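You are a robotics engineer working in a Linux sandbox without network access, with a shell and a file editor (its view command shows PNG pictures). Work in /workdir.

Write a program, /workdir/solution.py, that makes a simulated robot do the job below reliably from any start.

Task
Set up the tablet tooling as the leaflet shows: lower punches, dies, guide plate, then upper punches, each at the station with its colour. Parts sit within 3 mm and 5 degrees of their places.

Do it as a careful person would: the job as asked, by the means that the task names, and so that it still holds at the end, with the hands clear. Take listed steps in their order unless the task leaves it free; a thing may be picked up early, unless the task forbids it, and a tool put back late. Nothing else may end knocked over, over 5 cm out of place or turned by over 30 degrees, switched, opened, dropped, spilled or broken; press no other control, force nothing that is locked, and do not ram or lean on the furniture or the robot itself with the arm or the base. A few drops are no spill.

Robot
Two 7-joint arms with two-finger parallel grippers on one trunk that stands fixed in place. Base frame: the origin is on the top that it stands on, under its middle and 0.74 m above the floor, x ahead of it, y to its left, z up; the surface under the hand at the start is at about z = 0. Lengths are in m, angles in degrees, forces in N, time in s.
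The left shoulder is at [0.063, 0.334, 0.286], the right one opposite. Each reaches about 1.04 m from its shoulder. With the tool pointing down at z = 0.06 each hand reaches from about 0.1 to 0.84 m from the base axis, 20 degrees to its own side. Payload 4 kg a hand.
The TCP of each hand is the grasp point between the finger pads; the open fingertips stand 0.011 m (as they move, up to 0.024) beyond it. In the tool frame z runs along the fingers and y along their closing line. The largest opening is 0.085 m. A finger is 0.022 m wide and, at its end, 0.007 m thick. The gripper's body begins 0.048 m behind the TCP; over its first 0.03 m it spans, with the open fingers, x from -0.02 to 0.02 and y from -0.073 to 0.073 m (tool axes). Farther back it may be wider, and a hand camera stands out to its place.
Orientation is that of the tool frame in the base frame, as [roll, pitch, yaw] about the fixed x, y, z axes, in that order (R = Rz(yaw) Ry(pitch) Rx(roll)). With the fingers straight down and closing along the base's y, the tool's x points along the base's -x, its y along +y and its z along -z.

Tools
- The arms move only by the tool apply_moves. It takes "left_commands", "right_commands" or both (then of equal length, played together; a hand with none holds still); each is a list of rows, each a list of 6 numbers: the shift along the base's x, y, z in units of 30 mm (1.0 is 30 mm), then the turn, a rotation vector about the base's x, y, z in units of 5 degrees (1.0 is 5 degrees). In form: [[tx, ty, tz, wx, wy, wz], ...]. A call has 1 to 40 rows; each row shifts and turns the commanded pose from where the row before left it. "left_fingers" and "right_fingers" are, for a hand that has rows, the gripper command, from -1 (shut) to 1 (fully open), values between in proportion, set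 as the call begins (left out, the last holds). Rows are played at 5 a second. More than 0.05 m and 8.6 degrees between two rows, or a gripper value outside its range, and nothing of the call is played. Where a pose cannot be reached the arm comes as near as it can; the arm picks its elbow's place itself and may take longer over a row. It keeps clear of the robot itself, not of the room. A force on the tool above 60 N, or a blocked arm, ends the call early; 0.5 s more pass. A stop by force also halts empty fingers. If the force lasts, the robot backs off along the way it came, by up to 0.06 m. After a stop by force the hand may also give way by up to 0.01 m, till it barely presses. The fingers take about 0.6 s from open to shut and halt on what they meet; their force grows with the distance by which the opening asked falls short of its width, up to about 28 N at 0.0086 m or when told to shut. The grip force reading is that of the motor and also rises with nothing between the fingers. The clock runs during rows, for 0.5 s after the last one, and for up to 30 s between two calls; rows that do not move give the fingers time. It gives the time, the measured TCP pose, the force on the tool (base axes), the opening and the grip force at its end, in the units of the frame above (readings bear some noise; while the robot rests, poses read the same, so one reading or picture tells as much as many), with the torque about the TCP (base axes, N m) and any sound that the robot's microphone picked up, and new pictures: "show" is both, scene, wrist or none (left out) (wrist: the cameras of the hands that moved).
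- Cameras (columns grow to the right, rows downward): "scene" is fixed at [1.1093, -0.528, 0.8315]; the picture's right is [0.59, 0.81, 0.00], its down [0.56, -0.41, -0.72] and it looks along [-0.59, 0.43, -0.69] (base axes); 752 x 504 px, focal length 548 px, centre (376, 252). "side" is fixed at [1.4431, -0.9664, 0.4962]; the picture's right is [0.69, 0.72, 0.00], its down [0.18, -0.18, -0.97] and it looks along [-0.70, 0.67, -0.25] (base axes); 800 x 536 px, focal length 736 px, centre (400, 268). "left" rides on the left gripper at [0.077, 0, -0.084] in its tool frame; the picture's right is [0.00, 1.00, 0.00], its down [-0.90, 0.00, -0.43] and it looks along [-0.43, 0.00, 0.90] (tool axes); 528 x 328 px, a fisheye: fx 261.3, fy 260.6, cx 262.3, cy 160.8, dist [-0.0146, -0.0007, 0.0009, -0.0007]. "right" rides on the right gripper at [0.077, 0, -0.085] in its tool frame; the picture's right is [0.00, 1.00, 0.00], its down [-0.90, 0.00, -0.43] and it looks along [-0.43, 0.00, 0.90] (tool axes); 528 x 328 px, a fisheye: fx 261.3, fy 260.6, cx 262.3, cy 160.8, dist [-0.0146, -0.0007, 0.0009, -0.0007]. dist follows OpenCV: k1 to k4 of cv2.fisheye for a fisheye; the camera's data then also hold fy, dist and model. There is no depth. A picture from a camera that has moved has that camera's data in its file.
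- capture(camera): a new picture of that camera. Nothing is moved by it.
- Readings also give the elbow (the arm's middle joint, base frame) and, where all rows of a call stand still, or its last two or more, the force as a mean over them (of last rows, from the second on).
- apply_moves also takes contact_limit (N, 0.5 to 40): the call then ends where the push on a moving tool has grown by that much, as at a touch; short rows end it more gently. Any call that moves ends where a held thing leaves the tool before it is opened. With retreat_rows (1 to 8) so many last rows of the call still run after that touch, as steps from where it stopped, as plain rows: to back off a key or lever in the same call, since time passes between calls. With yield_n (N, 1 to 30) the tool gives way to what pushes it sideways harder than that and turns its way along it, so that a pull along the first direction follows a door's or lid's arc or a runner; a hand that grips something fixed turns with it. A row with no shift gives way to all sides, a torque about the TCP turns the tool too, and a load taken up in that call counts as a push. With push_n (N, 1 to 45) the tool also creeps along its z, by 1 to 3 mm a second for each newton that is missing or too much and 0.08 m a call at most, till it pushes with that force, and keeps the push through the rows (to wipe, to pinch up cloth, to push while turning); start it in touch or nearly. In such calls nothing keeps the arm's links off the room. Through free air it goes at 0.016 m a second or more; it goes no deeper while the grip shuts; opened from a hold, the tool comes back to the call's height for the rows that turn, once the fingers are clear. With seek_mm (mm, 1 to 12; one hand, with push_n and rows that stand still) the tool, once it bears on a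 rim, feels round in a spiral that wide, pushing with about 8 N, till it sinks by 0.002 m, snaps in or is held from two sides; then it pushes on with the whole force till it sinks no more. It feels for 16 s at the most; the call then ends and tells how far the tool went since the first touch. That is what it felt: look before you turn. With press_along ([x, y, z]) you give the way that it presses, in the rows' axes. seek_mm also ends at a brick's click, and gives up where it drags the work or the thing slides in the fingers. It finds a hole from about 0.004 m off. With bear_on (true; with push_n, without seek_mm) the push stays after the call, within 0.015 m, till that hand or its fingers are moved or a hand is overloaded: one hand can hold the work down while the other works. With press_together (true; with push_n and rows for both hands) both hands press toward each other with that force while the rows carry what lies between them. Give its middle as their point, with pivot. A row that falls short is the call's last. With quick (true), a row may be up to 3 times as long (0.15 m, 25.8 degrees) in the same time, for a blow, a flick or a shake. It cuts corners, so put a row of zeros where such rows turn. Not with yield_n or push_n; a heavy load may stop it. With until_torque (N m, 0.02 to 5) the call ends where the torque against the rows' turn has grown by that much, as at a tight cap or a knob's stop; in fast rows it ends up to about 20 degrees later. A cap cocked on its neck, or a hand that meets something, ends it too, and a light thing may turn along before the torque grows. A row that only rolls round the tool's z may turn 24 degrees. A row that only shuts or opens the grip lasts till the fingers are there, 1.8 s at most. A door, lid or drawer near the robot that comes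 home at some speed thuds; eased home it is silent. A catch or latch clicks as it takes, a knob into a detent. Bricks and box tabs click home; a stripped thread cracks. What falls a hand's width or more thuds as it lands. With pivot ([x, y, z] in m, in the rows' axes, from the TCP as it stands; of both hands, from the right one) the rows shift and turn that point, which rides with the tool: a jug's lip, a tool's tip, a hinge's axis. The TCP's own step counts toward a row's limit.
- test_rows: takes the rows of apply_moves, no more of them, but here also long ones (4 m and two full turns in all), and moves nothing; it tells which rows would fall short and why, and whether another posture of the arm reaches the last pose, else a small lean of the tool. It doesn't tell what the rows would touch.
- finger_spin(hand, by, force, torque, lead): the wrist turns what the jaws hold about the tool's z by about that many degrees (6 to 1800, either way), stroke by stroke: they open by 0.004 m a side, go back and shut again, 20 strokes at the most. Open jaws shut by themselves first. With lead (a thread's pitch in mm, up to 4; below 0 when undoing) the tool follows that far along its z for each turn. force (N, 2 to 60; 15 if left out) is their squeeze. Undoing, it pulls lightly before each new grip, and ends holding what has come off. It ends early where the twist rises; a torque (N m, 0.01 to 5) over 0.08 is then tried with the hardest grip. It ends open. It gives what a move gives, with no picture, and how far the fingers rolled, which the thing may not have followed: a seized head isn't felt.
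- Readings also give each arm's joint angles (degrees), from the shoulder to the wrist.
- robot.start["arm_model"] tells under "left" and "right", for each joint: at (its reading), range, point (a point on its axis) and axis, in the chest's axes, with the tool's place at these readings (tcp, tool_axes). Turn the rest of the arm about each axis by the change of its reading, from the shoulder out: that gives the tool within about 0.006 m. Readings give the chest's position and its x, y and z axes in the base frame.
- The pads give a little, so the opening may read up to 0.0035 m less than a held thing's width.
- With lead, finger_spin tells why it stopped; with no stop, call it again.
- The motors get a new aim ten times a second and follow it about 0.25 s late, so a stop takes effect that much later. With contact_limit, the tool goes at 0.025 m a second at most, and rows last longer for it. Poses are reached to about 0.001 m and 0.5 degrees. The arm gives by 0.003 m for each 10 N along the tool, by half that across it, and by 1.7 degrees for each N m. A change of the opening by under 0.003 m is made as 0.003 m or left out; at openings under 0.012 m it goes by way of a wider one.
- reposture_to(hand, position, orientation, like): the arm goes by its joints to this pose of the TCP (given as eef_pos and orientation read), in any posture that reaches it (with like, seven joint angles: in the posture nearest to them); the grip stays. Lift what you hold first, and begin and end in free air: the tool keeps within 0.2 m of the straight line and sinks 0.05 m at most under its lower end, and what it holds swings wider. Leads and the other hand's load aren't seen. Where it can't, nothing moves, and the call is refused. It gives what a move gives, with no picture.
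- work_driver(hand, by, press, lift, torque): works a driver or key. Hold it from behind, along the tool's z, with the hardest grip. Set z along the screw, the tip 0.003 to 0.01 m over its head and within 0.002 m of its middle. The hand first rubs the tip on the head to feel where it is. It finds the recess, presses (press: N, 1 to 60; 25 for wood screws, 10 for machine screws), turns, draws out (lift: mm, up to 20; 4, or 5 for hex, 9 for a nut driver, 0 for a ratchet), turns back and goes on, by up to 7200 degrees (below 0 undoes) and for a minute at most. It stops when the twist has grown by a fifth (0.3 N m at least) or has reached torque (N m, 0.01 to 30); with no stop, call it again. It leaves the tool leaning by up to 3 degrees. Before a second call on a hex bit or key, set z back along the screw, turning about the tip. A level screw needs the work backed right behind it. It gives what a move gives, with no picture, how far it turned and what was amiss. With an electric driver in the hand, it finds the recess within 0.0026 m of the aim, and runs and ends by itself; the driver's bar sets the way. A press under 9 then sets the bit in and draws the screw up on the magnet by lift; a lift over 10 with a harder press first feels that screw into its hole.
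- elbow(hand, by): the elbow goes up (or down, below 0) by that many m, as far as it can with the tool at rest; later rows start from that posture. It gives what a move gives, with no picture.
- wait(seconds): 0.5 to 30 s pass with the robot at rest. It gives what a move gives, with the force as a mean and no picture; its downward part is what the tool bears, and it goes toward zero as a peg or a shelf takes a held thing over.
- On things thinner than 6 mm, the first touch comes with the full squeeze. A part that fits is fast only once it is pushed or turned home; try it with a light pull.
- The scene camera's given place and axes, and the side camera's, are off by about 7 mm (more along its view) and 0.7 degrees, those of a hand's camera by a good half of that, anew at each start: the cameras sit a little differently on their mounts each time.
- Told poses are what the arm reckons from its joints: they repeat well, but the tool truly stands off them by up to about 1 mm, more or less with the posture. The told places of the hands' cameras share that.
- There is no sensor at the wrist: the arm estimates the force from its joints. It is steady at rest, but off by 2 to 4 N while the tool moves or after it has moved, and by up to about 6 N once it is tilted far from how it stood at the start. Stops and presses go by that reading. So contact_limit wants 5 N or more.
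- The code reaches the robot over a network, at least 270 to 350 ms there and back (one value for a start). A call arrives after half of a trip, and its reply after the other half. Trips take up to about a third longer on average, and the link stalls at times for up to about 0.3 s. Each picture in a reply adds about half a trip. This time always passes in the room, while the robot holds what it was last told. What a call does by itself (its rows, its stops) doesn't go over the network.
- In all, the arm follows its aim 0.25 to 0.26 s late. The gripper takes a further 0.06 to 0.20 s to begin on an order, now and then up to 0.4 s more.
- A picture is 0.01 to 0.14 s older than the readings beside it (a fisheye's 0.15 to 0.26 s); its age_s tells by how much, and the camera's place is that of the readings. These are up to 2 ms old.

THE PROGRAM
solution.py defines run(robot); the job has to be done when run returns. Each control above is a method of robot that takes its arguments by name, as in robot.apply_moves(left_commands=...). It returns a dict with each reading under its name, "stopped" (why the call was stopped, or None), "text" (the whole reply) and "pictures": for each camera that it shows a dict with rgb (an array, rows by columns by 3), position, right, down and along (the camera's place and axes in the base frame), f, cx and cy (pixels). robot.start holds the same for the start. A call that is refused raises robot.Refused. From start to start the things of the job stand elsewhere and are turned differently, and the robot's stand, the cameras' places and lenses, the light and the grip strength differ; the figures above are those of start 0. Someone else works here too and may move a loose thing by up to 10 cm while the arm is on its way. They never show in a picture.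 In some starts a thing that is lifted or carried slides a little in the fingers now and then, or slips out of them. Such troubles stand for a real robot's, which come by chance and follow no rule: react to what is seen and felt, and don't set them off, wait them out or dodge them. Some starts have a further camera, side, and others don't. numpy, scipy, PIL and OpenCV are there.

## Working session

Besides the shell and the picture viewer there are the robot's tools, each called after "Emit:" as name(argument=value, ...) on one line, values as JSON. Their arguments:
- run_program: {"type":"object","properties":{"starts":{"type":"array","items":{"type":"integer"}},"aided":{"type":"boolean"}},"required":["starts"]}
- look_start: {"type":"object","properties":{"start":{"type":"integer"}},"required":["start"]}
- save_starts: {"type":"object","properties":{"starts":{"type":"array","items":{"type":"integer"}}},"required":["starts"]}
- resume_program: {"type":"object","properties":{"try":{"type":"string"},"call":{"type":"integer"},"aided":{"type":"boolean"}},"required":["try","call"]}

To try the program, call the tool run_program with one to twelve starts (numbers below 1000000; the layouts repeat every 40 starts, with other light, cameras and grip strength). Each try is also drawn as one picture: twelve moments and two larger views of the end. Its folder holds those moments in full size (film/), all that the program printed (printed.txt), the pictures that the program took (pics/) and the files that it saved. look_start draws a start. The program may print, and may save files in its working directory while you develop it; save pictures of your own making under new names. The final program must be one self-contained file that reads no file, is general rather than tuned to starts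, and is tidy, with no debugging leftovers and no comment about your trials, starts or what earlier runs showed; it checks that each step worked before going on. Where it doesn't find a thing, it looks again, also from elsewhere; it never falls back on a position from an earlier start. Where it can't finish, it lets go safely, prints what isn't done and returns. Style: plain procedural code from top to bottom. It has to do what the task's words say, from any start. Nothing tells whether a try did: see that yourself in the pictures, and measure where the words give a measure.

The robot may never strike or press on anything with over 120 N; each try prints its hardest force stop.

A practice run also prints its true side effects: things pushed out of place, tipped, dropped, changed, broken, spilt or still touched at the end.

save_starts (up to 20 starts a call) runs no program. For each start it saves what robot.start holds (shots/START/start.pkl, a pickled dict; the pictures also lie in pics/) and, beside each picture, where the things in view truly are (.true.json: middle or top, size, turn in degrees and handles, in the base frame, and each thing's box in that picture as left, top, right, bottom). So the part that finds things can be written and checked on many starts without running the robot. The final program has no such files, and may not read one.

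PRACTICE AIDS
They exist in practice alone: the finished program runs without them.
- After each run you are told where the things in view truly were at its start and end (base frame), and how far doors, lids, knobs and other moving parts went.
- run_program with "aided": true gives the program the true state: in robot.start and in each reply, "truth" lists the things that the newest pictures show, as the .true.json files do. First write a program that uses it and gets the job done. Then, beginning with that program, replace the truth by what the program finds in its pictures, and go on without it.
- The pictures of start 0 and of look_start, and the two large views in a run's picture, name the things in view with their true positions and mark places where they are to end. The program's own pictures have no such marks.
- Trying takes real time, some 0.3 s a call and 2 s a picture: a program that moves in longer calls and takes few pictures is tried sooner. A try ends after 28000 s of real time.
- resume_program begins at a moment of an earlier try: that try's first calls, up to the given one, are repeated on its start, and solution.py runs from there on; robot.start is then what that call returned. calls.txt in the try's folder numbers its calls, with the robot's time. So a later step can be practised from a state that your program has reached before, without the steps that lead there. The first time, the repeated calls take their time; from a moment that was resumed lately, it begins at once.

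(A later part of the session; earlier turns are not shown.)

```bash
cd /workdir && wc -l src/*.py && cat src/a_base.py
```

```text
  388 src/a_base.py
  280 src/b_see.py
  238 src/c_parts.py
  173 src/d_plan.py
  275 src/e_act.py
   51 src/z_run.py
 1405 total
"""Sets up the tablet tooling: lower punches, dies, guide plate, then upper punches.

The hand cameras are calibrated on the coloured rings of the tooling head. Each part is
found by fitting its outline, taken with a grasp that is checked for reach and clearance,
measured again in the fingers, lowered to its seat and checked there. A part that lies on
its side is turned upright in the air and passed to the other hand.

Lengths are in metres and angles in degrees. A pose is a pair (position, rotation matrix).
A part's own frame has its origin in the middle of its foot and z along its axis.
"""
import itertools
from types import SimpleNamespace

import cv2
import numpy as np
from scipy.optimize import least_squares, linear_sum_assignment
from scipy.spatial.transform import Rotation

# ------------------------------------------------------------------------------ the kit

HANDS = ("left", "right")
HUES = {"red": 1.5, "yellow": 45.0, "green": 132.0, "blue": 224.0}
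VIVIDNESS = {"red": 1.0, "yellow": 1.0, "green": 0.62, "blue": 0.85}
TIP_RADIUS = {"red": 0.004, "yellow": 0.005, "green": 0.006, "blue": 0.008}

BOARD_TOP = 0.009
HEAD_TOP = 0.089
POST_TOP = 0.139
STATION_RADIUS = 0.038
RING_RADIUS = 0.0215
LOOSE_TOP = 0.104
SEAT_HEIGHT = {"lower punch": 0.021, "die": 0.075, "guide plate": 0.127, "upper punch": 0.091}

# Boxes in the kit's frame (origin under the head, x toward the board's front): low and high corner.
BOARD = ((-0.12, -0.38, -0.01), (0.16, 0.38, BOARD_TOP))
RACKS = (((0.058, -0.372, 0.0), (0.102, -0.178, 0.025)),
         ((-0.062, 0.146, 0.0), (-0.018, 0.359, 0.055)))

UP = np.array([0.0, 0.0, 1.0])
TOOL_DOWN = np.diag([-1.0, 1.0, -1.0])
FULL_OPENING = 0.085


class Unfinished(Exception):
    """The job cannot be carried on."""


class Mishap(Exception):
    """An attempt went wrong, and another may be made."""


# ----------------------------------------------------------------------------- geometry

def turn(axis, degrees):
    """Rotation matrices about 'x', 'y' or 'z', one for each angle."""
    angle = np.radians(np.asarray(degrees, float))
    i, j, k = {"x": (1, 2, 0), "y": (2, 0, 1), "z": (0, 1, 2)}[axis]
    matrix = np.zeros(angle.shape + (3, 3))
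    matrix[..., i, i] = matrix[..., j, j] = np.cos(angle)
    matrix[..., j, i] = np.sin(angle)
    matrix[..., i, j] = -np.sin(angle)
    matrix[..., k, k] = 1.0
    return matrix


def spin(vector):
    """Rotation matrix of a rotation vector in radians."""
    return cv2.Rodrigues(np.asarray(vector, float))[0]


def unit(vectors):
    return vectors / (np.linalg.norm(vectors, axis=-1, keepdims=True) + 1e-12)


def around(degrees):
    """Level unit vectors at these bearings."""
    return turn("z", degrees)[..., 0]


def compose(outer, inner):
    return outer[0] + outer[1] @ inner[0], outer[1] @ inner[1]


def invert(pose):
    return -pose[1].T @ pose[0], pose[1].T


def place(pose, points):
    return pose[0] + np.asarray(points) @ pose[1].T


def raised(pose, height):
    return pose[0] + height * UP, pose[1]


def tilt_of(pose):
    return np.degrees(np.arccos(np.clip(pose[1][2, 2], -1.0, 1.0)))


def frame_along(axis):
    """The least rotation that takes z to this axis."""
    return Rotation.align_vectors([axis], [UP])[0].as_matrix()


# ------------------------------------------------------------------------------- solids

def box(pose, low, high):
    low, high = np.array(low, float), np.array(high, float)
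    return place(pose, (low + high) / 2), pose[1], abs(high - low) / 2, False


def cylinder(pose, radius, foot, top):
    return place(pose, (foot + top) / 2 * UP), pose[1], np.array([radius, radius, (top - foot) / 2]), True


def distance_to(solids, points):
    """Signed distance from each point to the nearest of these solids."""
    nearest = np.ones(points.shape[:-1])
    flat = points.reshape(-1, 3)
    if not len(flat):
        return nearest
    low, high = flat.min(0) - 0.04, flat.max(0) + 0.04
    for centre, axes, half, is_round in solids:
        extent = abs(axes) @ half
        if np.any(centre + extent < low) or np.any(centre - extent > high):
            continue
        x, y, z = abs(axes.T @ (flat - centre).T)
        if is_round:
            x = np.hypot(x, y) - half[0]
            y = np.minimum(x, 0.0)
        else:
            x, y = x - half[0], y - half[1]
        z = z - half[2]
        outside = np.sqrt(np.maximum(x, 0) ** 2 + np.maximum(y, 0) ** 2 + np.maximum(z, 0) ** 2)
        inside = np.minimum(np.maximum(x if is_round else np.maximum(x, y), z), 0.0)
        nearest = np.minimum(nearest, (outside + inside).reshape(nearest.shape))
    return nearest


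def fingertip(opening):
    """How far the fingertips stand beyond the TCP at this opening."""
    return np.sqrt(0.0575 ** 2 - (opening / 2 - 0.0055) ** 2) - 0.033


def finger_boxes(opening):
    tip, inner = fingertip(opening), opening / 2
    return [((-x, side * inner, tip - back), (x, side * (inner + thick), tip - front))
            for side in (-1, 1) for x, thick, front, back in ((0.011, 0.007, 0.0, 0.006), (0.011, 0.0145, 0.006, 0.04))]


def body_boxes(opening):
    tip, inner = fingertip(opening), opening / 2
    widest = 0.062 + 0.16 * opening
    knuckles = [((-0.018, side * (inner - 0.002), tip - 0.06), (0.018, side * (inner + 0.035), tip - 0.042))
                for side in (-1, 1)]
    return knuckles + [((-0.02, -widest, -0.095), (0.02, widest, -0.046)),
                       ((-0.056, -0.04, -0.125), (0.04, 0.04, -0.08)),
                       ((0.04, -0.015, -0.125), (0.099, 0.015, -0.079)),
                       ((-0.047, -0.047, -0.36), (0.047, 0.047, -0.125)),
                       ((0.047, -0.047, -0.2), (0.082, 0.047, -0.145))]


def hand_solids(pose, opening):
    return [box(pose, *corners) for corners in finger_boxes(opening) + body_boxes(opening)]


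def skin(boxes, spacing):
    """Points on the faces of these boxes."""
    points = []
    for low, high in boxes:
        lines = [np.linspace(a, b, int(np.ceil(abs(b - a) / spacing)) + 1) for a, b in zip(low, high)]
        grid = np.stack(np.meshgrid(*lines, indexing="ij"), -1)
        on_face = np.ones(grid.shape[:3], bool)
        on_face[1:-1, 1:-1, 1:-1] = False
        points.append(grid[on_face])
    return np.vstack(points)


def hand_points(opening):
    """Points on the hand in the tool frame, and the extra room that each of them needs."""
    fingers = skin(finger_boxes(opening), 0.006)
    knuckles = skin(body_boxes(opening)[:3], 0.013)
    body = skin(body_boxes(opening)[3:], 0.025)
    room = np.repeat([0.0, 0.003, 0.008], [len(fingers), len(knuckles), len(body)])
    return np.vstack([fingers, knuckles, body]), room


def clearance(solids, positions, rotations, points, room=0.0):
    """For each tool pose, the least gap between these tool-frame points and the solids."""
    cloud = positions[:, None] + points @ np.swapaxes(rotations, 1, 2)
    return (distance_to(solids, cloud) - room).min(1)


def ground_solids(job):
    table = box((np.zeros(3), np.eye(3)), (-2, -2, -1), (2, 2, 0))
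    return [table] + ([box(job.kit, *BOARD)] if job.kit else [])


def kit_solids(job):
    head = [cylinder(job.kit, 0.072, 0.0, 0.03), cylinder(job.kit, 0.064, 0.0, HEAD_TOP),
            cylinder(job.kit, 0.014, HEAD_TOP, POST_TOP)]
    return head + [box(job.kit, *rack) for rack in RACKS]


def leaflet_room(job):
    """The wedge behind the board in which the leaflet's stand may be."""
    if not job.kit:
        return [box((np.zeros(3), np.eye(3)), (-1, -1, 0), (1.5, 1, 0.265))]
    face = compose(job.kit, (np.array([-0.135, 0.0, 0.0]), turn("y", -32)))
    return [box(face, (-0.02, -0.35, 0.0), (0.0, 0.35, 0.315)),
            box(job.kit, (-0.45, -0.35, 0.0), (-0.3, 0.35, 0.27))]


def part_solids(part, pose):
    return [cylinder(pose, *piece) for piece in part.bulk]


def part_points(part):
    """Points on a part's surface in its own frame."""
    return np.vstack([radius * around(np.arange(0, 360, 20)) + height * UP for radius, foot, top in part.bulk
                      for height in np.linspace(foot, top, 2 + int((top - foot) / 0.012))])


def other_hand_solids(job, hand):
    other = other_hand(hand)
    return hand_solids(tool_pose(job, other), job.reading[other + "_width"])


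def standing_solids(job, skip=None):
    """Everything but the hands that stands above the table and the board."""
    solids = leaflet_room(job) + (kit_solids(job) if job.kit else [])
    for part in job.parts:
        if part is not skip and part.pose:
            solids += part_solids(part, part.pose)
    for arm in job.arms.values():
        solids.append(cylinder((arm.shoulder * [1, 1, 0], np.eye(3)), 0.065, 0.0, arm.shoulder[2] + 0.07))
    return solids


def obstacles(job, hand):
    """Everything that this hand and its load have to keep clear of as things stand."""
    return standing_solids(job, job.held[hand]) + other_hand_solids(job, hand) + ground_solids(job)


# --------------------------------------------------------------------------------- arms

def other_hand(hand):
    return HANDS[1 - HANDS.index(hand)]


def read_arm(start, hand):
    model = start["arm_model"][hand]
    points = np.array(model["point"] + [model["tcp"]])
    lengths = np.linalg.norm(points[[3, 5, 7]] - points[[1, 3, 5]], axis=1)
    shoulder = np.array([points[0, 0], points[0, 1], points[1, 2]]) + start["chest position"]
    return SimpleNamespace(shoulder=shoulder, lengths=lengths, mirror=-np.sign(model["axis"][0][2]))


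def forward(arm, joints):
    """Tool positions and rotations for rows of joint angles."""
    q = np.moveaxis(np.asarray(joints, float), -1, 0)
    upper = turn("z", -arm.mirror * q[0]) @ turn("y", q[1])
    fore = upper @ turn("z", arm.mirror * q[2]) @ turn("y", q[3])
    tool = fore @ turn("z", arm.mirror * q[4]) @ turn("y", q[5]) @ turn("z", arm.mirror * q[6] + 180)
    return arm.shoulder + sum(length * link[..., 2] for length, link in zip(arm.lengths, (upper, fore, tool))), tool


def inverse(arm, positions, rotations):
    """Elbow-up joint angles for these tool poses, and their margin to the limits (below 0: out of reach)."""
    upper, fore, tool = arm.lengths
    wrist = positions - tool * rotations[..., 2] - arm.shoulder
    bearing = np.degrees(np.arctan2(wrist[..., 1], wrist[..., 0]))
    bend = np.arccos(np.clip(((wrist ** 2).sum(-1) - upper ** 2 - fore ** 2) / (2 * upper * fore), -1, 1))
    pitch = np.degrees(np.arctan2(np.hypot(wrist[..., 0], wrist[..., 1]), wrist[..., 2])
                       - np.arctan2(fore * np.sin(bend), upper + fore * np.cos(bend)))
    bend = np.degrees(bend)
    rest = np.swapaxes(turn("z", bearing) @ turn("y", pitch + bend), -1, -2) @ rotations @ turn("z", 180)
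    roll = np.degrees(np.arctan2(rest[..., 1, 2], rest[..., 0, 2]))
    flex = np.degrees(np.arccos(np.clip(rest[..., 2, 2], -1, 1)))
    twist = np.degrees(np.arctan2(rest[..., 2, 1], -rest[..., 2, 0]))
    joints = np.stack([-arm.mirror * bearing, pitch, 0 * pitch, bend, arm.mirror * roll, flex, arm.mirror * twist], -1)
    margin = np.min([130 - abs(bearing), bend - 20, 141 - bend, 150 - abs(roll), flex - 18, 113 - flex,
                     168 - abs(twist)], axis=0)
    return joints, margin


def joints_of(job, hand):
    return np.array(job.reading[hand + "_joint angles"])


def tool_pose(job, hand):
    rotation = Rotation.from_euler("xyz", job.reading[hand + "_orientation"], degrees=True).as_matrix()
    return np.array(job.reading[hand + "_eef_pos"]), rotation


# ------------------------------------------------------------------------------- motion

def take_reading(job, reading):
    job.reading = reading
    for hand, part in job.held.items():
        if part:
            part.pose = compose(tool_pose(job, hand), job.in_hand[hand])
            if "held thing left" in (reading["stopped"] or "") or reading[hand + "_width"] < job.grip_width[hand] - 0.004:
                job.held[hand], job.commanded[hand] = None, tool_pose(job, hand)
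                raise Mishap("it slipped out of the fingers")


def roll_pitch_yaw(rotation):
    yaw = np.degrees(np.arctan2(rotation[1, 0], rotation[0, 0]))
    rest = turn("z", -yaw) @ rotation
    return [float(np.degrees(np.arctan2(-rest[1, 2], rest[1, 1]))),
            float(np.degrees(np.arctan2(-rest[2, 0], rest[0, 0]))), float(yaw)]


def reposture(job, hand, joints, pose=None, splits=2):
    """Goes by the joints to this posture, in halves if the whole way is refused."""
    pose = pose or forward(job.arms[hand], joints)
    try:
        take_reading(job, job.robot.reposture_to(hand=hand, position=pose[0].tolist(),
                                                 orientation=roll_pitch_yaw(pose[1]), like=joints.tolist()))
    except job.robot.Refused:
        return (splits > 0 and reposture(job, hand, (joints_of(job, hand) + joints) / 2, None, splits - 1)
                and reposture(job, hand, joints, pose, splits - 1))
    arrived = not job.reading["stopped"] and np.linalg.norm(tool_pose(job, hand)[0] - pose[0]) < 0.004
    job.commanded[hand] = pose if arrived else tool_pose(job, hand)
    return arrived


def travel(job, hand, pose):
    """Takes the tool through free air to this pose, arching over whatever is in the way."""
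    arm = job.arms[hand]
    start, (goal, margin) = joints_of(job, hand), inverse(arm, *pose)
    if margin < -6:
        return False
    points, room = hand_points(job.reading[hand + "_width"])
    if job.held[hand]:
        load = place(job.in_hand[hand], part_points(job.held[hand]))
        points, room = np.vstack([points, load]), np.r_[room, np.zeros(len(load))]
    solids = obstacles(job, hand)
    wanted = min(0.025, 0.85 * clearance(solids, *forward(arm, [start, goal]), points, room).min())
    lift = np.array([0, -1.0, 0, 0, 0, 0, 0])
    routes = [[goal]] + [[(start + goal) / 2 + by * lift, goal] for by in (5, 10, 16)]
    routes += [[start + by * lift, goal + by * lift, goal] for by in (8, 16, 26)]
    gaps = []
    for route in routes:
        legs = [np.linspace(a, b, 3 + int(abs(b - a)[:4].max() / 1.5 + abs(b - a)[4:].max() / 8))[1:]
                for a, b in itertools.pairwise([start] + route)]
        gaps.append(clearance(solids, *forward(arm, np.vstack(legs)), points, room).min())
        if gaps[-1] >= wanted:
            break
    if max(gaps) < min(wanted, 0.004):
        return False
    *stops, goal = routes[int(np.argmax(gaps))]
    return all(reposture(job, hand, stop) for stop in stops) and reposture(job, hand, goal, pose)


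def slide(job, hand, pose, speed=0.1, **options):
    """Moves the tool straight to this pose. Tells whether it got there unstopped."""
    start = job.commanded[hand]
    shift = pose[0] - start[0]
    twist = Rotation.from_matrix(pose[1] @ start[1].T).as_rotvec(degrees=True)
    count = int(np.clip(np.ceil(max(np.linalg.norm(shift) * 5 / speed, np.linalg.norm(twist) / 4)), 1, 39))
    rows = [(np.r_[shift / 0.03, twist / 5] / count).tolist()] * count + [[0.0] * 6]
    take_reading(job, job.robot.apply_moves(**{hand + "_commands": rows}, **options))
    reached = tool_pose(job, hand)[0]
    if not job.reading["stopped"] and np.linalg.norm(reached - pose[0]) < 0.004:
        job.commanded[hand] = pose
        return True
    share = (reached - start[0]) @ shift / (shift @ shift + 1e-12)
    job.commanded[hand] = start[0] + share * shift, spin(np.radians(twist) * np.clip(share, 0, 1)) @ start[1]
    return False


def set_fingers(job, hand, opening):
    """Drives the fingers to this opening and gives the opening that they came to."""
    order = float(np.clip(2 * opening / FULL_OPENING - 1, -1, 1))
    take_reading(job, job.robot.apply_moves(**{hand + "_commands": [[0.0] * 6] * 4, hand + "_fingers": order}))
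    return job.reading[hand + "_width"]


def park(job, hand):
    """Puts the hand high on its own side, out of the other's way."""
    arm = job.arms[hand]
    bearing = arm.mirror * 28
    pose = arm.shoulder * [1, 1, 0] + 0.36 * around(bearing) + 0.4 * UP, turn("z", bearing + 180) @ TOOL_DOWN
    return np.linalg.norm(tool_pose(job, hand)[0] - pose[0]) < 0.01 or travel(job, hand, pose)
```

```bash
cd /workdir && cat src/b_see.py
```

```text
# ----------------------------------------------------------------------------- pictures

CAMERA_IN_TOOL = np.array([0.077, 0.0, -0.0845])
CAMERA_SLANT = 25.5


def make_view(picture, hand=None):
    """A picture with its camera, its brightness and the strength of each of the four colours."""
    rgb = picture["rgb"].astype(np.float32)
    red, green, blue = np.moveaxis(rgb, 2, 0)
    warm, limy = red - (green + blue) / 2, (green - blue) * np.sqrt(0.75)
    maps = {"grey": rgb.mean(2) / 255, "black": 0.4 * np.log(275 / (rgb.max(2) + 20))}
    for colour, hue in HUES.items():
        cos, sin, _ = around(hue)
        maps[colour] = ((warm * cos + limy * sin - 1.2 * abs(limy * cos - warm * sin))
                        / (rgb.max(2) + 25) / VIVIDNESS[colour]).astype(np.float32)
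    left, _, right = np.linalg.svd(np.column_stack([picture["right"], picture["down"], picture["along"]]))
    told = np.array(picture["position"], float), left @ right
    return SimpleNamespace(hand=hand, maps=maps, told=told, camera=told, near=[], lens=picture.get("dist"),
                           focal=np.array([picture["f"], picture.get("fy", picture["f"])]),
                           centre=np.array([picture["cx"], picture["cy"]]))


def photograph(job, hand):
    view = make_view(job.robot.capture(camera=hand)["pictures"][hand], hand)
    view.camera = compose(view.told, job.mount[hand])
    view.near = [solid for side in HANDS for solid in hand_solids(tool_pose(job, side), job.reading[side + "_width"])
                 if distance_to([solid], view.camera[0][None])[0] > 0.02]
    return view


def project(view, points):
    x, y, z = np.moveaxis((points - view.camera[0]) @ view.camera[1], -1, 0)
    if view.lens is None:
        scale = 1 / np.maximum(z, 1e-3)
    else:
        off_axis = np.hypot(x, y) + 1e-12
        angle = np.arctan2(off_axis, z)
        scale = angle * np.polyval(np.r_[view.lens[::-1], 1.0], angle ** 2) / off_axis
    return np.stack([x * scale, y * scale], -1) * view.focal + view.centre


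def rays(view, pixels):
    """Directions in the base frame that a hand camera sees at these pixels."""
    flat = (pixels - view.centre) / view.focal
    bent = angle = np.linalg.norm(flat, axis=-1, keepdims=True)
    for _ in range(4):
        angle = bent / np.polyval(np.r_[view.lens[::-1], 1.0], angle ** 2)
    return np.concatenate([unit(flat) * np.sin(angle), np.cos(angle)], -1) @ view.camera[1].T


def in_frame(view, pixels, border=5):
    height, width = view.maps["grey"].shape
    inside = np.all((pixels > border) & (pixels < [width - border, height - border]), axis=-1)
    return inside & (np.linalg.norm(pixels - view.centre, axis=-1) < 0.53 * width - border)


def sample(image, pixels, smooth=cv2.INTER_CUBIC):
    return cv2.remap(image, pixels.astype(np.float32), None, smooth) if pixels.size else pixels[..., 0]


def hidden(eye, points, solids):
    """Which of these points the solids hide from the eye."""
    if not solids:
        return np.zeros(len(points), bool)
    centres, axes, halves, is_round = (np.array(column) for column in zip(*solids))
    halves = halves[:, None] - 0.0005
    origins, ways = (eye - centres)[:, None] @ axes, (points - eye) @ axes + 1e-12
    enter = ((-np.sign(ways) * halves - origins) / ways).max(2)
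    leave = ((np.sign(ways) * halves - origins) / ways).min(2)
    squared = (ways[..., :2] ** 2).sum(2)
    closest = -(origins * ways)[..., :2].sum(2) / squared
    chord = np.sqrt((closest ** 2 - ((origins[..., :2] ** 2).sum(2) - halves[..., 0] ** 2) / squared).clip(0))
    enter[is_round] = np.maximum(enter, closest - chord)[is_round]
    leave[is_round] = np.minimum(leave, closest + chord)[is_round]
    return np.any(np.maximum(enter, 0) < np.minimum(leave, 1), axis=0)


def circle(centre, radius, count):
    """Points of a level circle, with their tangents and outward directions."""
    outward = around(np.arange(count) * 360 / count)
    return centre + radius * outward, np.cross(UP, outward), outward


def edge_normals(view, points, tangents, outwards):
    """Pixels of these outline points, the outward normals there and how squarely each edge is seen."""
    pixels, along, out = project(view, np.stack([points, points + 1e-4 * tangents, points + 1e-4 * outwards]))
    normals = unit((along - pixels)[:, ::-1] * [1, -1])
    facing = ((out - pixels) * normals).sum(1) * np.linalg.norm(points - view.camera[0], axis=1) / (1e-4 * view.focal[0])
    return pixels, normals * np.where(facing < 0, -1, 1)[:, None], abs(facing)


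def find_edges(image, pixels, normals, reach, signed=True):
    """Looks along each normal for the place where the image falls off. Gives offsets and strengths."""
    steps = np.arange(-reach - 1.5, reach + 1.6, 0.5)
    profile = sample(image, pixels[:, None] + steps[:, None] * normals[:, None])
    fall = profile[:, :-4] - profile[:, 4:]
    fall = fall if signed else abs(fall)
    steps = steps[2:-2]
    peak = np.zeros(fall.shape, bool)
    peak[:, 1:-1] = (fall[:, 1:-1] >= fall[:, :-2]) & (fall[:, 1:-1] > fall[:, 2:])
    best = np.argmax(np.where(peak, fall * (1 - 0.4 * (steps / (reach + 0.5)) ** 2), -1), axis=1)
    rows, middle = np.arange(len(best)), np.clip(best, 1, len(steps) - 2)
    before, at, after = fall[rows, middle - 1], fall[rows, middle], fall[rows, middle + 1]
    offsets = steps[middle] + 0.25 * (before - after) / np.minimum(before - 2 * at + after, -1e-6)
    return offsets, np.where(peak[rows, best], at, 0.0)


def look(job, hand, target, distance=0.22, bearing=None, slant=28.0, unlike=()):
    """Takes a picture of the target from about this bearing and slant, or from another side than the given views."""
    options = np.array(list(itertools.product(np.arange(0, 360, 20), (0, 15, 30), (-22, -11, 0, 11),
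                                              (distance, distance + 0.04, distance + 0.09))))
    yaw, lean, off_axis, reach = options.T
    rotations = turn("z", yaw) @ turn("y", lean) @ TOOL_DOWN
    sight = (rotations @ turn("y", -CAMERA_SLANT - off_axis))[..., 2]
    eyes = target - reach[:, None] * sight
    positions = eyes - rotations @ CAMERA_IN_TOOL
    joints, margin = inverse(job.arms[hand], positions, rotations)
    cost = (abs(np.degrees(np.arccos(-sight[:, 2])) - slant) / 10 + abs(off_axis) / 30 + (reach - distance) * 25
            + abs(joints - joints_of(job, hand)).max(1) / 70 + 100 * (margin < 0))
    if bearing is not None:
        cost += np.linalg.norm(unit(-sight * [1, 1, 0]) - around(bearing), axis=1) * 3
    for view in unlike:
        cost += 12 * np.maximum(0, 0.55 - np.linalg.norm(sight - unit(target - view.camera[0]), axis=1))
    solids = obstacles(job, hand)
    cover = (kit_solids(job) if job.kit else []) + other_hand_solids(job, hand)
    cover = [solid for solid in cover if distance_to([solid], target[None])[0] > 0.002]
    patch = target + 0.01 * around(np.arange(0, 360, 60))
    best = np.argsort(cost)[:160]
    cost[best] += 100 * (clearance(solids, positions[best], rotations[best], *hand_points(FULL_OPENING)) < 0.02)
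    cost[best] += [4 * hidden(eye, patch, cover).mean() for eye in eyes[best]]
    for index in best[np.argsort(cost[best])][:4]:
        if cost[index] < 100 and travel(job, hand, (positions[index], rotations[index])):
            return [photograph(job, hand)]
    return []


# ----------------------------------------------------------------------------- the head

def spot_square(views, height, colours, ring, beside, without=()):
    """Finds four marks that stand like the stations at this height. Each has the colour at the radii of
    ring and lacks it at those of beside. Gives the match, their middle, the first one's bearing and their colours."""
    step = 0.003
    grid = np.stack(np.meshgrid(np.arange(0.05, 0.95, step), np.arange(-0.7, 0.75, step), [height],
                                indexing="ij"), -1)[:, :, 0]
    radius = np.hypot(*np.mgrid[-10:11, -10:11]) * step
    ring, beside = (sum((low <= radius) & (radius < high) for low, high in radii) for radii in (ring, beside))
    kernel = (ring / ring.sum() - beside / beside.sum()).astype(np.float32)
    allowed = distance_to(without, grid) > 0.03
    best = 0.0, None, None, None
    for view in views:
        pixels = project(view, grid)
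        marks = np.stack([cv2.filter2D(sample(view.maps[colour].clip(0), pixels, cv2.INTER_LINEAR), -1, kernel)
                          for colour in colours])
        marks = np.sqrt(marks.clip(0, 0.4)) * in_frame(view, pixels, 14)
        for bearing in range(0, 90, 5):
            shifts = np.round(around(bearing + np.arange(4) * 90)[:, :2] * STATION_RADIUS / step).astype(int)
            corners = np.stack([np.roll(marks, -shift, (1, 2)) for shift in shifts])
            match = np.minimum(corners.max(0).mean(0), corners.max(1).mean(0)) ** 2 * allowed
            cell = np.unravel_index(np.argmax(match), match.shape)
            if match[cell] > best[0]:
                order = linear_sum_assignment(-corners[:, :, cell[0], cell[1]])[1]
                best = match[cell], grid[cell], bearing, [colours[k] for k in order]
    return best


def spot_head(views):
    """The head's middle, the bearing of its first station and the colours in turn, roughly; or None."""
    match, *found = spot_square(views, HEAD_TOP, list(HUES), [(0.016, 0.022)], [(0, 0.011), (0.026, 0.03)])
    return found if match > 0.07 else None


def station_centres(middle, bearing):
    return middle + STATION_RADIUS * around(bearing + np.arange(4) * 90)


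def calibrate(views, middle, bearing, colours):
    """Fits the head's rings in one hand's views, together with that camera's seat on its mount.

    Gives the mount's correction, the head's middle and bearing, and the share of the rings that matched.
    """
    def unpack(values):
        return (values[:3] * [0.003, 0.003, 0.007], spin(values[3:6] * 0.006)), middle + values[6:9] * [0.03, 0.03, 0.0003], \
            bearing + values[9] * 15

    def ring_points(values):
        mount, centre, angle = unpack(values)
        for view in views:
            view.camera = compose(view.told, mount)
        return [circle(station, RING_RADIUS, 36) for station in station_centres(centre, angle)], centre

    def misfit(values, edges, scale):
        rings = ring_points(values)[0]
        misses = np.concatenate([((project(view, rings[k][0][seen]) - pixels) * normals).sum(1)
                                 for view, k, seen, pixels, normals in edges])
        return np.r_[misses / (1 + (misses / scale) ** 2) ** 0.25, 3 * values]

    values, matched = np.zeros(10), 0.0
    for reach in (12, 8, 5, 3, 2):
        rings, centre = ring_points(values)
        post = [cylinder((centre, np.eye(3)), 0.016, 0.0, POST_TOP - HEAD_TOP)]
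        edges, expected = [], 0
        for view, k in itertools.product(views, range(4)):
            pixels, normals, _ = edge_normals(view, *rings[k])
            offsets, strength = find_edges(view.maps[colours[k]], pixels, normals, reach)
            visible = in_frame(view, pixels) & ~hidden(view.camera[0], rings[k][0], post + view.near)
            seen = visible & (strength > 0.12)
            expected += visible.sum()
            edges.append((view, k, seen, (pixels + offsets[:, None] * normals)[seen], normals[seen]))
        fit = least_squares(misfit, values, args=(edges, reach / 4), max_nfev=15)
        values, matched = fit.x, (abs(fit.fun[:-10]) < 0.6).sum() / max(expected, 1)
    ring_points(values)
    return *unpack(values), matched


def orient_kit(views, middle, bearing):
    """The kit's frame: of the four ways round, the one with white racks where they belong."""
    def whiteness(kit):
        tops = [place(kit, np.linspace((x, low[1], high[2]), (x, high[1], high[2]), 12)[1:-1])
                for low, high in RACKS for x in (low[0] + 0.006, high[0] - 0.006)]
        bare = place(kit, [(x, y, BOARD_TOP) for x in (-0.1, 0.14) for y in np.linspace(-0.35, 0.35, 15)])
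        contrast = 0.0
        for points, sign in [(top, 0.25) for top in tops] + [(bare, -1)]:
            pixels = [(view, project(view, points)) for view in views]
            shades = np.concatenate([sample(view.maps["grey"], at[None])[0][in_frame(view, at)] for view, at in pixels])
            contrast += sign * (shades.mean() if len(shades) else 0.4)
        return contrast

    return max(((middle * [1, 1, 0], turn("z", bearing + 45 + quarter)) for quarter in range(0, 360, 90)), key=whiteness)


def find_head(job):
    """Finds the head, calibrates both cameras on it and notes where each arm reckons its stations to be."""
    views = [make_view(picture) for name, picture in job.robot.start["pictures"].items() if name != "side"]
    found = spot_head(views)
    for hand, x in itertools.product(HANDS, (0.5, 0.65, 0.35)):
        if found:
            break
        park(job, other_hand(hand))
        views += look(job, hand, np.array([x, job.arms[hand].mirror * 0.15, 0.0]), 0.45, slant=10)
        found = spot_head(views)
    if not found:
        raise Unfinished("the tooling head was not found")
    job.kit = orient_kit(views, *found[:2])
    for hand in HANDS:
        park(job, hand)
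    survey = []
    for hand in HANDS:
        toward = found[0] - job.arms[hand].shoulder
        outward = np.degrees(np.arctan2(toward[1], toward[0]))
        shots, beside = [], []
        for sides in (((-120, 0.22, 25), (-45, 0.3, 5), (10, 0.21, 25), (70, 0.28, 20), (130, 0.22, 30)),
                      ((90, 0.26, 25), (-20, 0.24, 10), (-90, 0.3, 25))):
            for side, distance, slant in sides:
                shots += look(job, hand, found[0], distance, outward + side, slant)
            found = spot_head(shots) or found
            job.kit = orient_kit(shots + survey, *found[:2])
            beside = beside or survey_side(job, hand)
            job.mount[hand], middle, bearing, matched = calibrate(shots + beside, *found)
            if matched > 0.65 and len(shots) > 3:
                break
        else:
            raise Unfinished("the head's rings could not be measured")
        found = middle, bearing, found[2]
        survey += shots + beside
        job.kit = orient_kit(survey, middle, bearing)
        job.stations[hand] = dict(zip(found[2], station_centres(middle, bearing)), middle=middle)
        park(job, hand)
    return survey


def survey_side(job, hand):
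    """Pictures of this hand's half of the board and the table round it."""
    side = np.sign(job.kit[1][1, 1]) * job.arms[hand].mirror
    views = []
    for x, y in ((-0.03, 0.2), (0.12, 0.2), (0.12, 0.37), (-0.04, 0.37), (0.04, 0.29)):
        views += look(job, hand, place(job.kit, (x, side * y, 0.0)), 0.3, slant=22, unlike=views[-1:])
    return views
```

```bash
cd /workdir && cat src/c_parts.py
```

```text
# ---------------------------------------------------------------------------- the parts

FAIR_MATCH, GOOD_MATCH = 0.42, 0.62


def make_part(kind, colour):
    """A part's shape. The section runs round it from the middle of its foot to the middle of its top, in rows of
    height, radius (mm) and whether the stretch that follows is coloured; bulk is the same as a few cylinders."""
    tip = TIP_RADIUS.get(colour, 0) * 1000
    section, bulk, band = {
        "lower punch": ([(0, 0, 0), (0, 9.2, 0), (21.8, 9.9, 1), (40.2, 9.9, 0), (45.5, 9.3, 0), (52, tip, 0),
                         (70, tip - 0.6, 0), (70, 0, 0)], [(9.8, 0, 49), (tip, 49, 70)], 31),
        "die": ([(0, 0, 0), (0, 14.6, 0), (5.7, 15, 1), (16.6, 15, 0), (22, 14.4, 0), (22, 13.4, 1), (22, 10.5, 0),
                 (22, 0, 0)], [(15, 0, 22)], 16),
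        "guide plate": ([(0, 0, 0), (0, 56, 0), (16, 55.7, 0), (16, 16, 1), (38, 15, 1), (38, 0, 0)],
                        [(56, 0, 16), (16, 16, 38)], 16),
        "upper punch": ([(0, 0, 0), (0, tip - 0.4, 0), (17, tip, 0), (24, 9.2, 0), (58.4, 9.7, 1), (74.6, 9.7, 0),
                         (78, 9.4, 0), (83, 8, 0), (88, 8, 0), (88, 12.5, 0), (95, 11.7, 0), (95, 7, 1), (95, 0, 0)],
                        [(tip, 0, 20), (9.8, 20, 87), (12.5, 87, 95)], 66.5)}[kind]
    section = np.array(section, float)
    return SimpleNamespace(kind=kind, colour=colour, name=kind if colour == "black" else f"{colour} {kind}",
                           section=section[:, :2] / 1000, painted=section[:-1, 2] > 0, bulk=np.array(bulk) / 1000,
                           length=section[-1, 0] / 1000, band=band / 1000 * UP, pose=None, seated=False, attempts=0)


def outline(part, eye):
    """The edges that a part shows to this eye, in its own frame. Gives their points, their tangents (as long as
    the piece of edge), their outward directions, and the width of the colour that ends there (0 at bare metal)."""
    stretch = np.diff(part.section, axis=0)
    lengths, (rise, spread) = np.linalg.norm(stretch, axis=1), unit(stretch).T
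    widths = lengths * part.painted
    pieces = []
    for k, (height, radius) in enumerate(part.section[1:-1]):
        rim, tangents, radial = circle(height * UP, radius, 12 + int(radius * 1200))
        below, above = (((rise[j] * radial - spread[j] * UP) * (eye - rim)).sum(1) > 0 for j in (k, k + 1))
        convex = spread[k] * rise[k + 1] - rise[k] * spread[k + 1] > 0.01
        for j, i, front, beyond in ((k, k + 1, below, above), (k + 1, k, above, below)):
            shown = front & np.where(beyond, widths[j] > 0 and not widths[i], convex)
            outward = (i - j) * (spread[j] * radial + rise[j] * UP)
            pieces.append((rim[shown], tangents[shown] * 2 * np.pi * radius / len(rim), outward[shown], widths[j]))
    for j in np.flatnonzero(rise > 0.5):
        count = int(lengths[j] / 0.003) + 1
        heights, radii = (part.section[j] + (np.arange(count)[:, None] + 0.5) / count * stretch[j]).T
        cosine = (radii[0] + spread[j] / rise[j] * (eye[2] - heights[0])) / (np.hypot(*eye[:2]) + 1e-9)
        for side in (-1, 1) if abs(cosine) < 0.95 else ():
            radial = around(np.degrees(np.arctan2(eye[1], eye[0]) + side * np.arccos(cosine)))
            points = radii[:, None] * radial + heights[:, None] * UP
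            pieces.append((points, 0 * points + (stretch[j, 1] * radial + stretch[j, 0] * UP) / count,
                           0 * points + rise[j] * radial - spread[j] * UP, radii[0] * part.painted[j]))
    if part.kind == "guide plate":
        for hole in station_centres(part.section[2, 0] * UP, 0):
            rim, tangents, radial = circle(hole, 0.01, 24)
            shown = radial @ unit(eye - hole) > -0.2
            pieces.append((rim[shown], tangents[shown] * 0.0027, radial[shown], 0.01))
    points, tangents, outwards = (np.vstack(column) for column in list(zip(*pieces))[:3])
    widths = np.concatenate([np.full(len(piece[0]), piece[3]) for piece in pieces])
    lines = points[:, None] + np.arange(0.002, 0.08, 0.003)[:, None] * unit(eye - points)[:, None]
    body = np.interp(lines[..., 2], *part.section[1:-1].T, left=0, right=0)
    free = np.all(np.hypot(lines[..., 0], lines[..., 1]) > body - 0.0005, axis=1)
    return points[free], tangents[free], outwards[free], widths[free]


def trace(part, pose, view, solids, reach):
    """Looks in one view, within this reach in metres, for the edges of a part at this pose."""
    eye = view.camera[0]
    local, tangents, outwards, widths = outline(part, place(invert(pose), eye))
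    points, tangents = place(pose, local), tangents @ pose[1].T
    pixels, normals, facing = edge_normals(view, points, unit(tangents), outwards @ pose[1].T)
    scale = view.focal[0] / np.linalg.norm(place(pose, part.band) - eye)
    shown = in_frame(view, pixels) & ((widths == 0) | (widths * facing * scale > 2.0))
    shown[shown] = ~hidden(eye, points[shown], solids + view.near)
    coloured = widths > 0
    offsets, found = np.zeros(len(local)), np.zeros(len(local), bool)
    for chosen, image, least, signed in ((coloured, part.colour, 0.08, True), (~coloured, "grey", 0.03, False)):
        offsets_here, strength = find_edges(view.maps[image], pixels, normals, np.clip(reach * scale, 1.5, 12), signed)
        offsets[chosen], found[chosen] = offsets_here[chosen], strength[chosen] > least
    length = np.linalg.norm(project(view, points + tangents) - pixels, axis=1) * shown
    return SimpleNamespace(view=view, local=local, target=pixels + offsets[:, None] * normals, normals=normals,
                           coloured=coloured, length=length, found=found & shown, slack=0.5 + 0.0005 * scale,
                           offsets=offsets)


def merit_of(traces):
    """How much of a part's outline was met, from 0 to 1."""
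    merit = 0.0
    for coloured, weight in ((True, 0.6), (False, 0.4)):
        length = sum(t.length[t.coloured == coloured].sum() for t in traces)
        met = sum((t.length * t.found * np.exp(-0.5 * (t.offsets / t.slack) ** 2))[t.coloured == coloured].sum()
                  for t in traces)
        merit += weight * met / (length + 10)
    return merit


def fit_part(part, start, views, solids, doubt, reaches=(0.006, 0.003, 0.0015), frame=np.eye(3)):
    """Moves a part from this pose to where its edges lie in the views. Doubt is how far it may shift along
    and turn about the frame's axes. Gives the fit's merit and the pose."""
    pivot = place(start, part.band)
    doubt = np.r_[doubt[:3], np.radians(doubt[3:])]

    def moved(change):
        rotation = spin(frame @ (change * doubt)[3:]) @ start[1]
        return pivot + frame @ (change * doubt)[:3] - rotation @ part.band, rotation

    change = np.zeros(6)
    for reach in reaches:
        traces = [trace(part, moved(change), view, solids, reach) for view in views]
        for _ in range(3):
            poses = [moved(change + step) for step in np.vstack([np.zeros(6), 0.01 * np.eye(6)])]
            normal, gradient = np.eye(6), change.copy()
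            for t in traces:
                pixels = project(t.view, np.stack([place(pose, t.local[t.found]) for pose in poses]))
                misses = ((pixels - t.target[t.found]) * t.normals[t.found]).sum(2)
                slopes = (misses[1:] - misses[0]) / 0.01
                weights = (t.length * np.where(t.coloured, 0.5, 0.15))[t.found] / t.slack ** 2
                weights = weights / (1 + (misses[0] / (t.slack * reach / 0.002)) ** 2)
                normal += slopes * weights @ slopes.T
                gradient += slopes * weights @ misses[0]
            change = change - np.linalg.solve(normal, gradient)
    return merit_of([trace(part, moved(change), view, solids, 0.002) for view in views]), moved(change)


def colour_spots(job, views, colour):
    """Places off the head where patches of this colour from two or more views meet, the best supported first."""
    eyes, sights, owners = [], [], []
    for number, view in enumerate(views):
        mask = cv2.morphologyEx((view.maps[colour] > 0.2).astype(np.uint8), cv2.MORPH_CLOSE, np.ones((5, 5), np.uint8))
        _, _, stats, middles = cv2.connectedComponentsWithStats(mask)
        for sight in rays(view, middles[1:][(stats[1:, 4] > 8) & (stats[1:, 2:4].max(1) < 130)]):
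            if sight[2] < -0.3:
                eyes.append(view.camera[0])
                sights.append(sight)
                owners.append(number)
    if not eyes:
        return []
    eyes, sights, owners = np.array(eyes), np.array(sights), np.array(owners)
    heights = np.arange(-0.009, 0.11, 0.003)[:, None]
    points = (eyes + ((heights - eyes[:, 2]) / sights[:, 2])[..., None] * sights).reshape(-1, 3)
    local = place(invert(job.kit), points)
    points = points[(np.hypot(local[:, 0], local[:, 1]) > 0.078) & (local[:, 0] > -0.3 + 1.3 * local[:, 2])
                    & (abs(local[:, :2]) < [0.4, 0.65]).all(1)]
    gaps = ((points ** 2).sum(1)[:, None] - 2 * points @ eyes.T + (eyes ** 2).sum(1)
            - (points @ sights.T - (eyes * sights).sum(1)) ** 2)
    votes = np.exp(-gaps / (2 * 0.006 ** 2)).astype(np.float32)
    spots = []
    while len(points) and len(spots) < 9:
        total = sum(votes[:, owners == number].max(1) for number in set(owners))
        best = np.argmax(total)
        if total[best] < 1.45:
            break
        spots.append(points[best])
        votes[:, votes[best] > 0.3] = 0
    return spots


def views_of(job, point, views):
    """The five nearest views that have this point in the open, by one hand if it has enough of them."""
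    cover = [solid for solid in kit_solids(job) if distance_to([solid], point[None])[0] > 0.004]
    views = [view for view in views if in_frame(view, project(view, point), 12)
             and not hidden(view.camera[0], point[None], view.near + cover)[0]]
    views.sort(key=lambda view: np.linalg.norm(view.camera[0] - point))
    own = [view for view in views if view.hand == views[0].hand]
    return (own if len(own) > 2 else views)[:5]


def surroundings(job, part):
    """What may hide a part."""
    others = [other for other in job.parts if other is not part and other.pose]
    return kit_solids(job) + [solid for other in others for solid in part_solids(other, other.pose)]


def floor_at(job, point):
    return BOARD_TOP * (distance_to([box(job.kit, *BOARD)], point[None] * [1, 1, 0])[0] < 0)


def refine(job, part, pose, views):
    """Fits a part from near this pose. One that stands upright is then set on its floor."""
    solids = surroundings(job, part)
    merit, pose = fit_part(part, pose, views, solids, (0.006,) * 3 + (10,) * 3, (0.005, 0.003, 0.0015))
    floor = floor_at(job, pose[0])
    if tilt_of(pose) < {"die": 13, "guide plate": 2.5}.get(part.kind, 8) and abs(pose[0][2] - floor) < 0.0045:
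        bearing = np.degrees(np.arctan2(pose[1][1, 0], pose[1][0, 0]))
        upright = place(pose, part.band) * [1, 1, 0] + floor * UP, turn("z", bearing)
        merit, pose = fit_part(part, upright, views, solids, (0.003, 0.003, 0.0002, 0.01, 0.01, 2), (0.003, 0.0015))
    return merit, pose


def match_part(job, part, spot, views):
    """The best fit of a punch or die whose colour shows at this spot, as its merit and its pose."""
    floor, poses = floor_at(job, spot), []
    if -0.03 < spot[2] - floor - part.band[2] < (0.04 if part.kind == "upper punch" else 0.02):
        poses.append((spot * [1, 1, 0] + floor * UP, np.eye(3)))
    if spot[2] < 0.045:
        spot = np.maximum(spot, [-9, -9, 0.015 if part.kind == "die" else floor + 0.008])
        for tilt, step in ((30, 60), (90, 30)) if part.kind == "die" else ((90, 18),):
            poses += [(spot - rotation @ part.band, rotation)
                      for rotation in turn("z", np.arange(0, 360, step)) @ turn("y", tilt)]
    solids = kit_solids(job)
    rough = [fit_part(part, pose, views[:3], solids, (0.006,) * 3 + (8,) * 3, (0.006,)) for pose in poses]
    rough.sort(key=lambda fit: -fit[0])
    return max((refine(job, part, pose, views) for _, pose in rough[:3]), key=lambda fit: fit[0], default=(0.0, None))


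def search(job, views, parts):
    """Looks for these parts anywhere in the views, and notes the poses of those that are found."""
    for part in parts:
        part.pose = None
        if part.kind == "guide plate":
            match, middle, bearing, _ = spot_square(views, 0.024, ["black"], [(0, 0.008)], [(0.012, 0.017)], kit_solids(job))
            if match > 0.15:
                merit, pose = refine(job, part, (middle - part.band, turn("z", bearing)), views_of(job, middle, views))
                merit, pose = refine(job, part, pose, views_of(job, middle, views))
                part.pose, part.merit = (pose if merit > FAIR_MATCH else None), merit
    for colour in HUES:
        wanted = [part for part in parts if part.colour == colour]
        known = [place(part.pose, part.band) for part in job.parts if part.colour == colour and part.pose]
        fits = [[(0.0, None)] for _ in wanted]
        chosen = []
        for spot in colour_spots(job, views, colour) if wanted else ():
            near = views_of(job, spot, views)
            if len(near) < 2 or any(np.linalg.norm(spot - band) < 0.018 for band in known):
                continue
            for part, own in zip(wanted, fits):
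                merit, pose = match_part(job, part, spot, near)
                own += [(merit, pose)] if merit > FAIR_MATCH else []
            chosen = max((choice for choice in itertools.product(*fits) if apart(wanted, choice, known)),
                         key=lambda choice: sum(merit for merit, _ in choice))
            if all(merit > GOOD_MATCH for merit, _ in chosen):
                break
        for part, (merit, pose) in zip(wanted, chosen):
            part.pose, part.merit = pose, merit


def apart(parts, fits, known):
    """Whether these fits claim different patches of colour."""
    bands = known + [place(pose, part.band) for part, (_, pose) in zip(parts, fits) if pose]
    return all(np.linalg.norm(a - b) > 0.015 for a, b in itertools.combinations(bands, 2))
```

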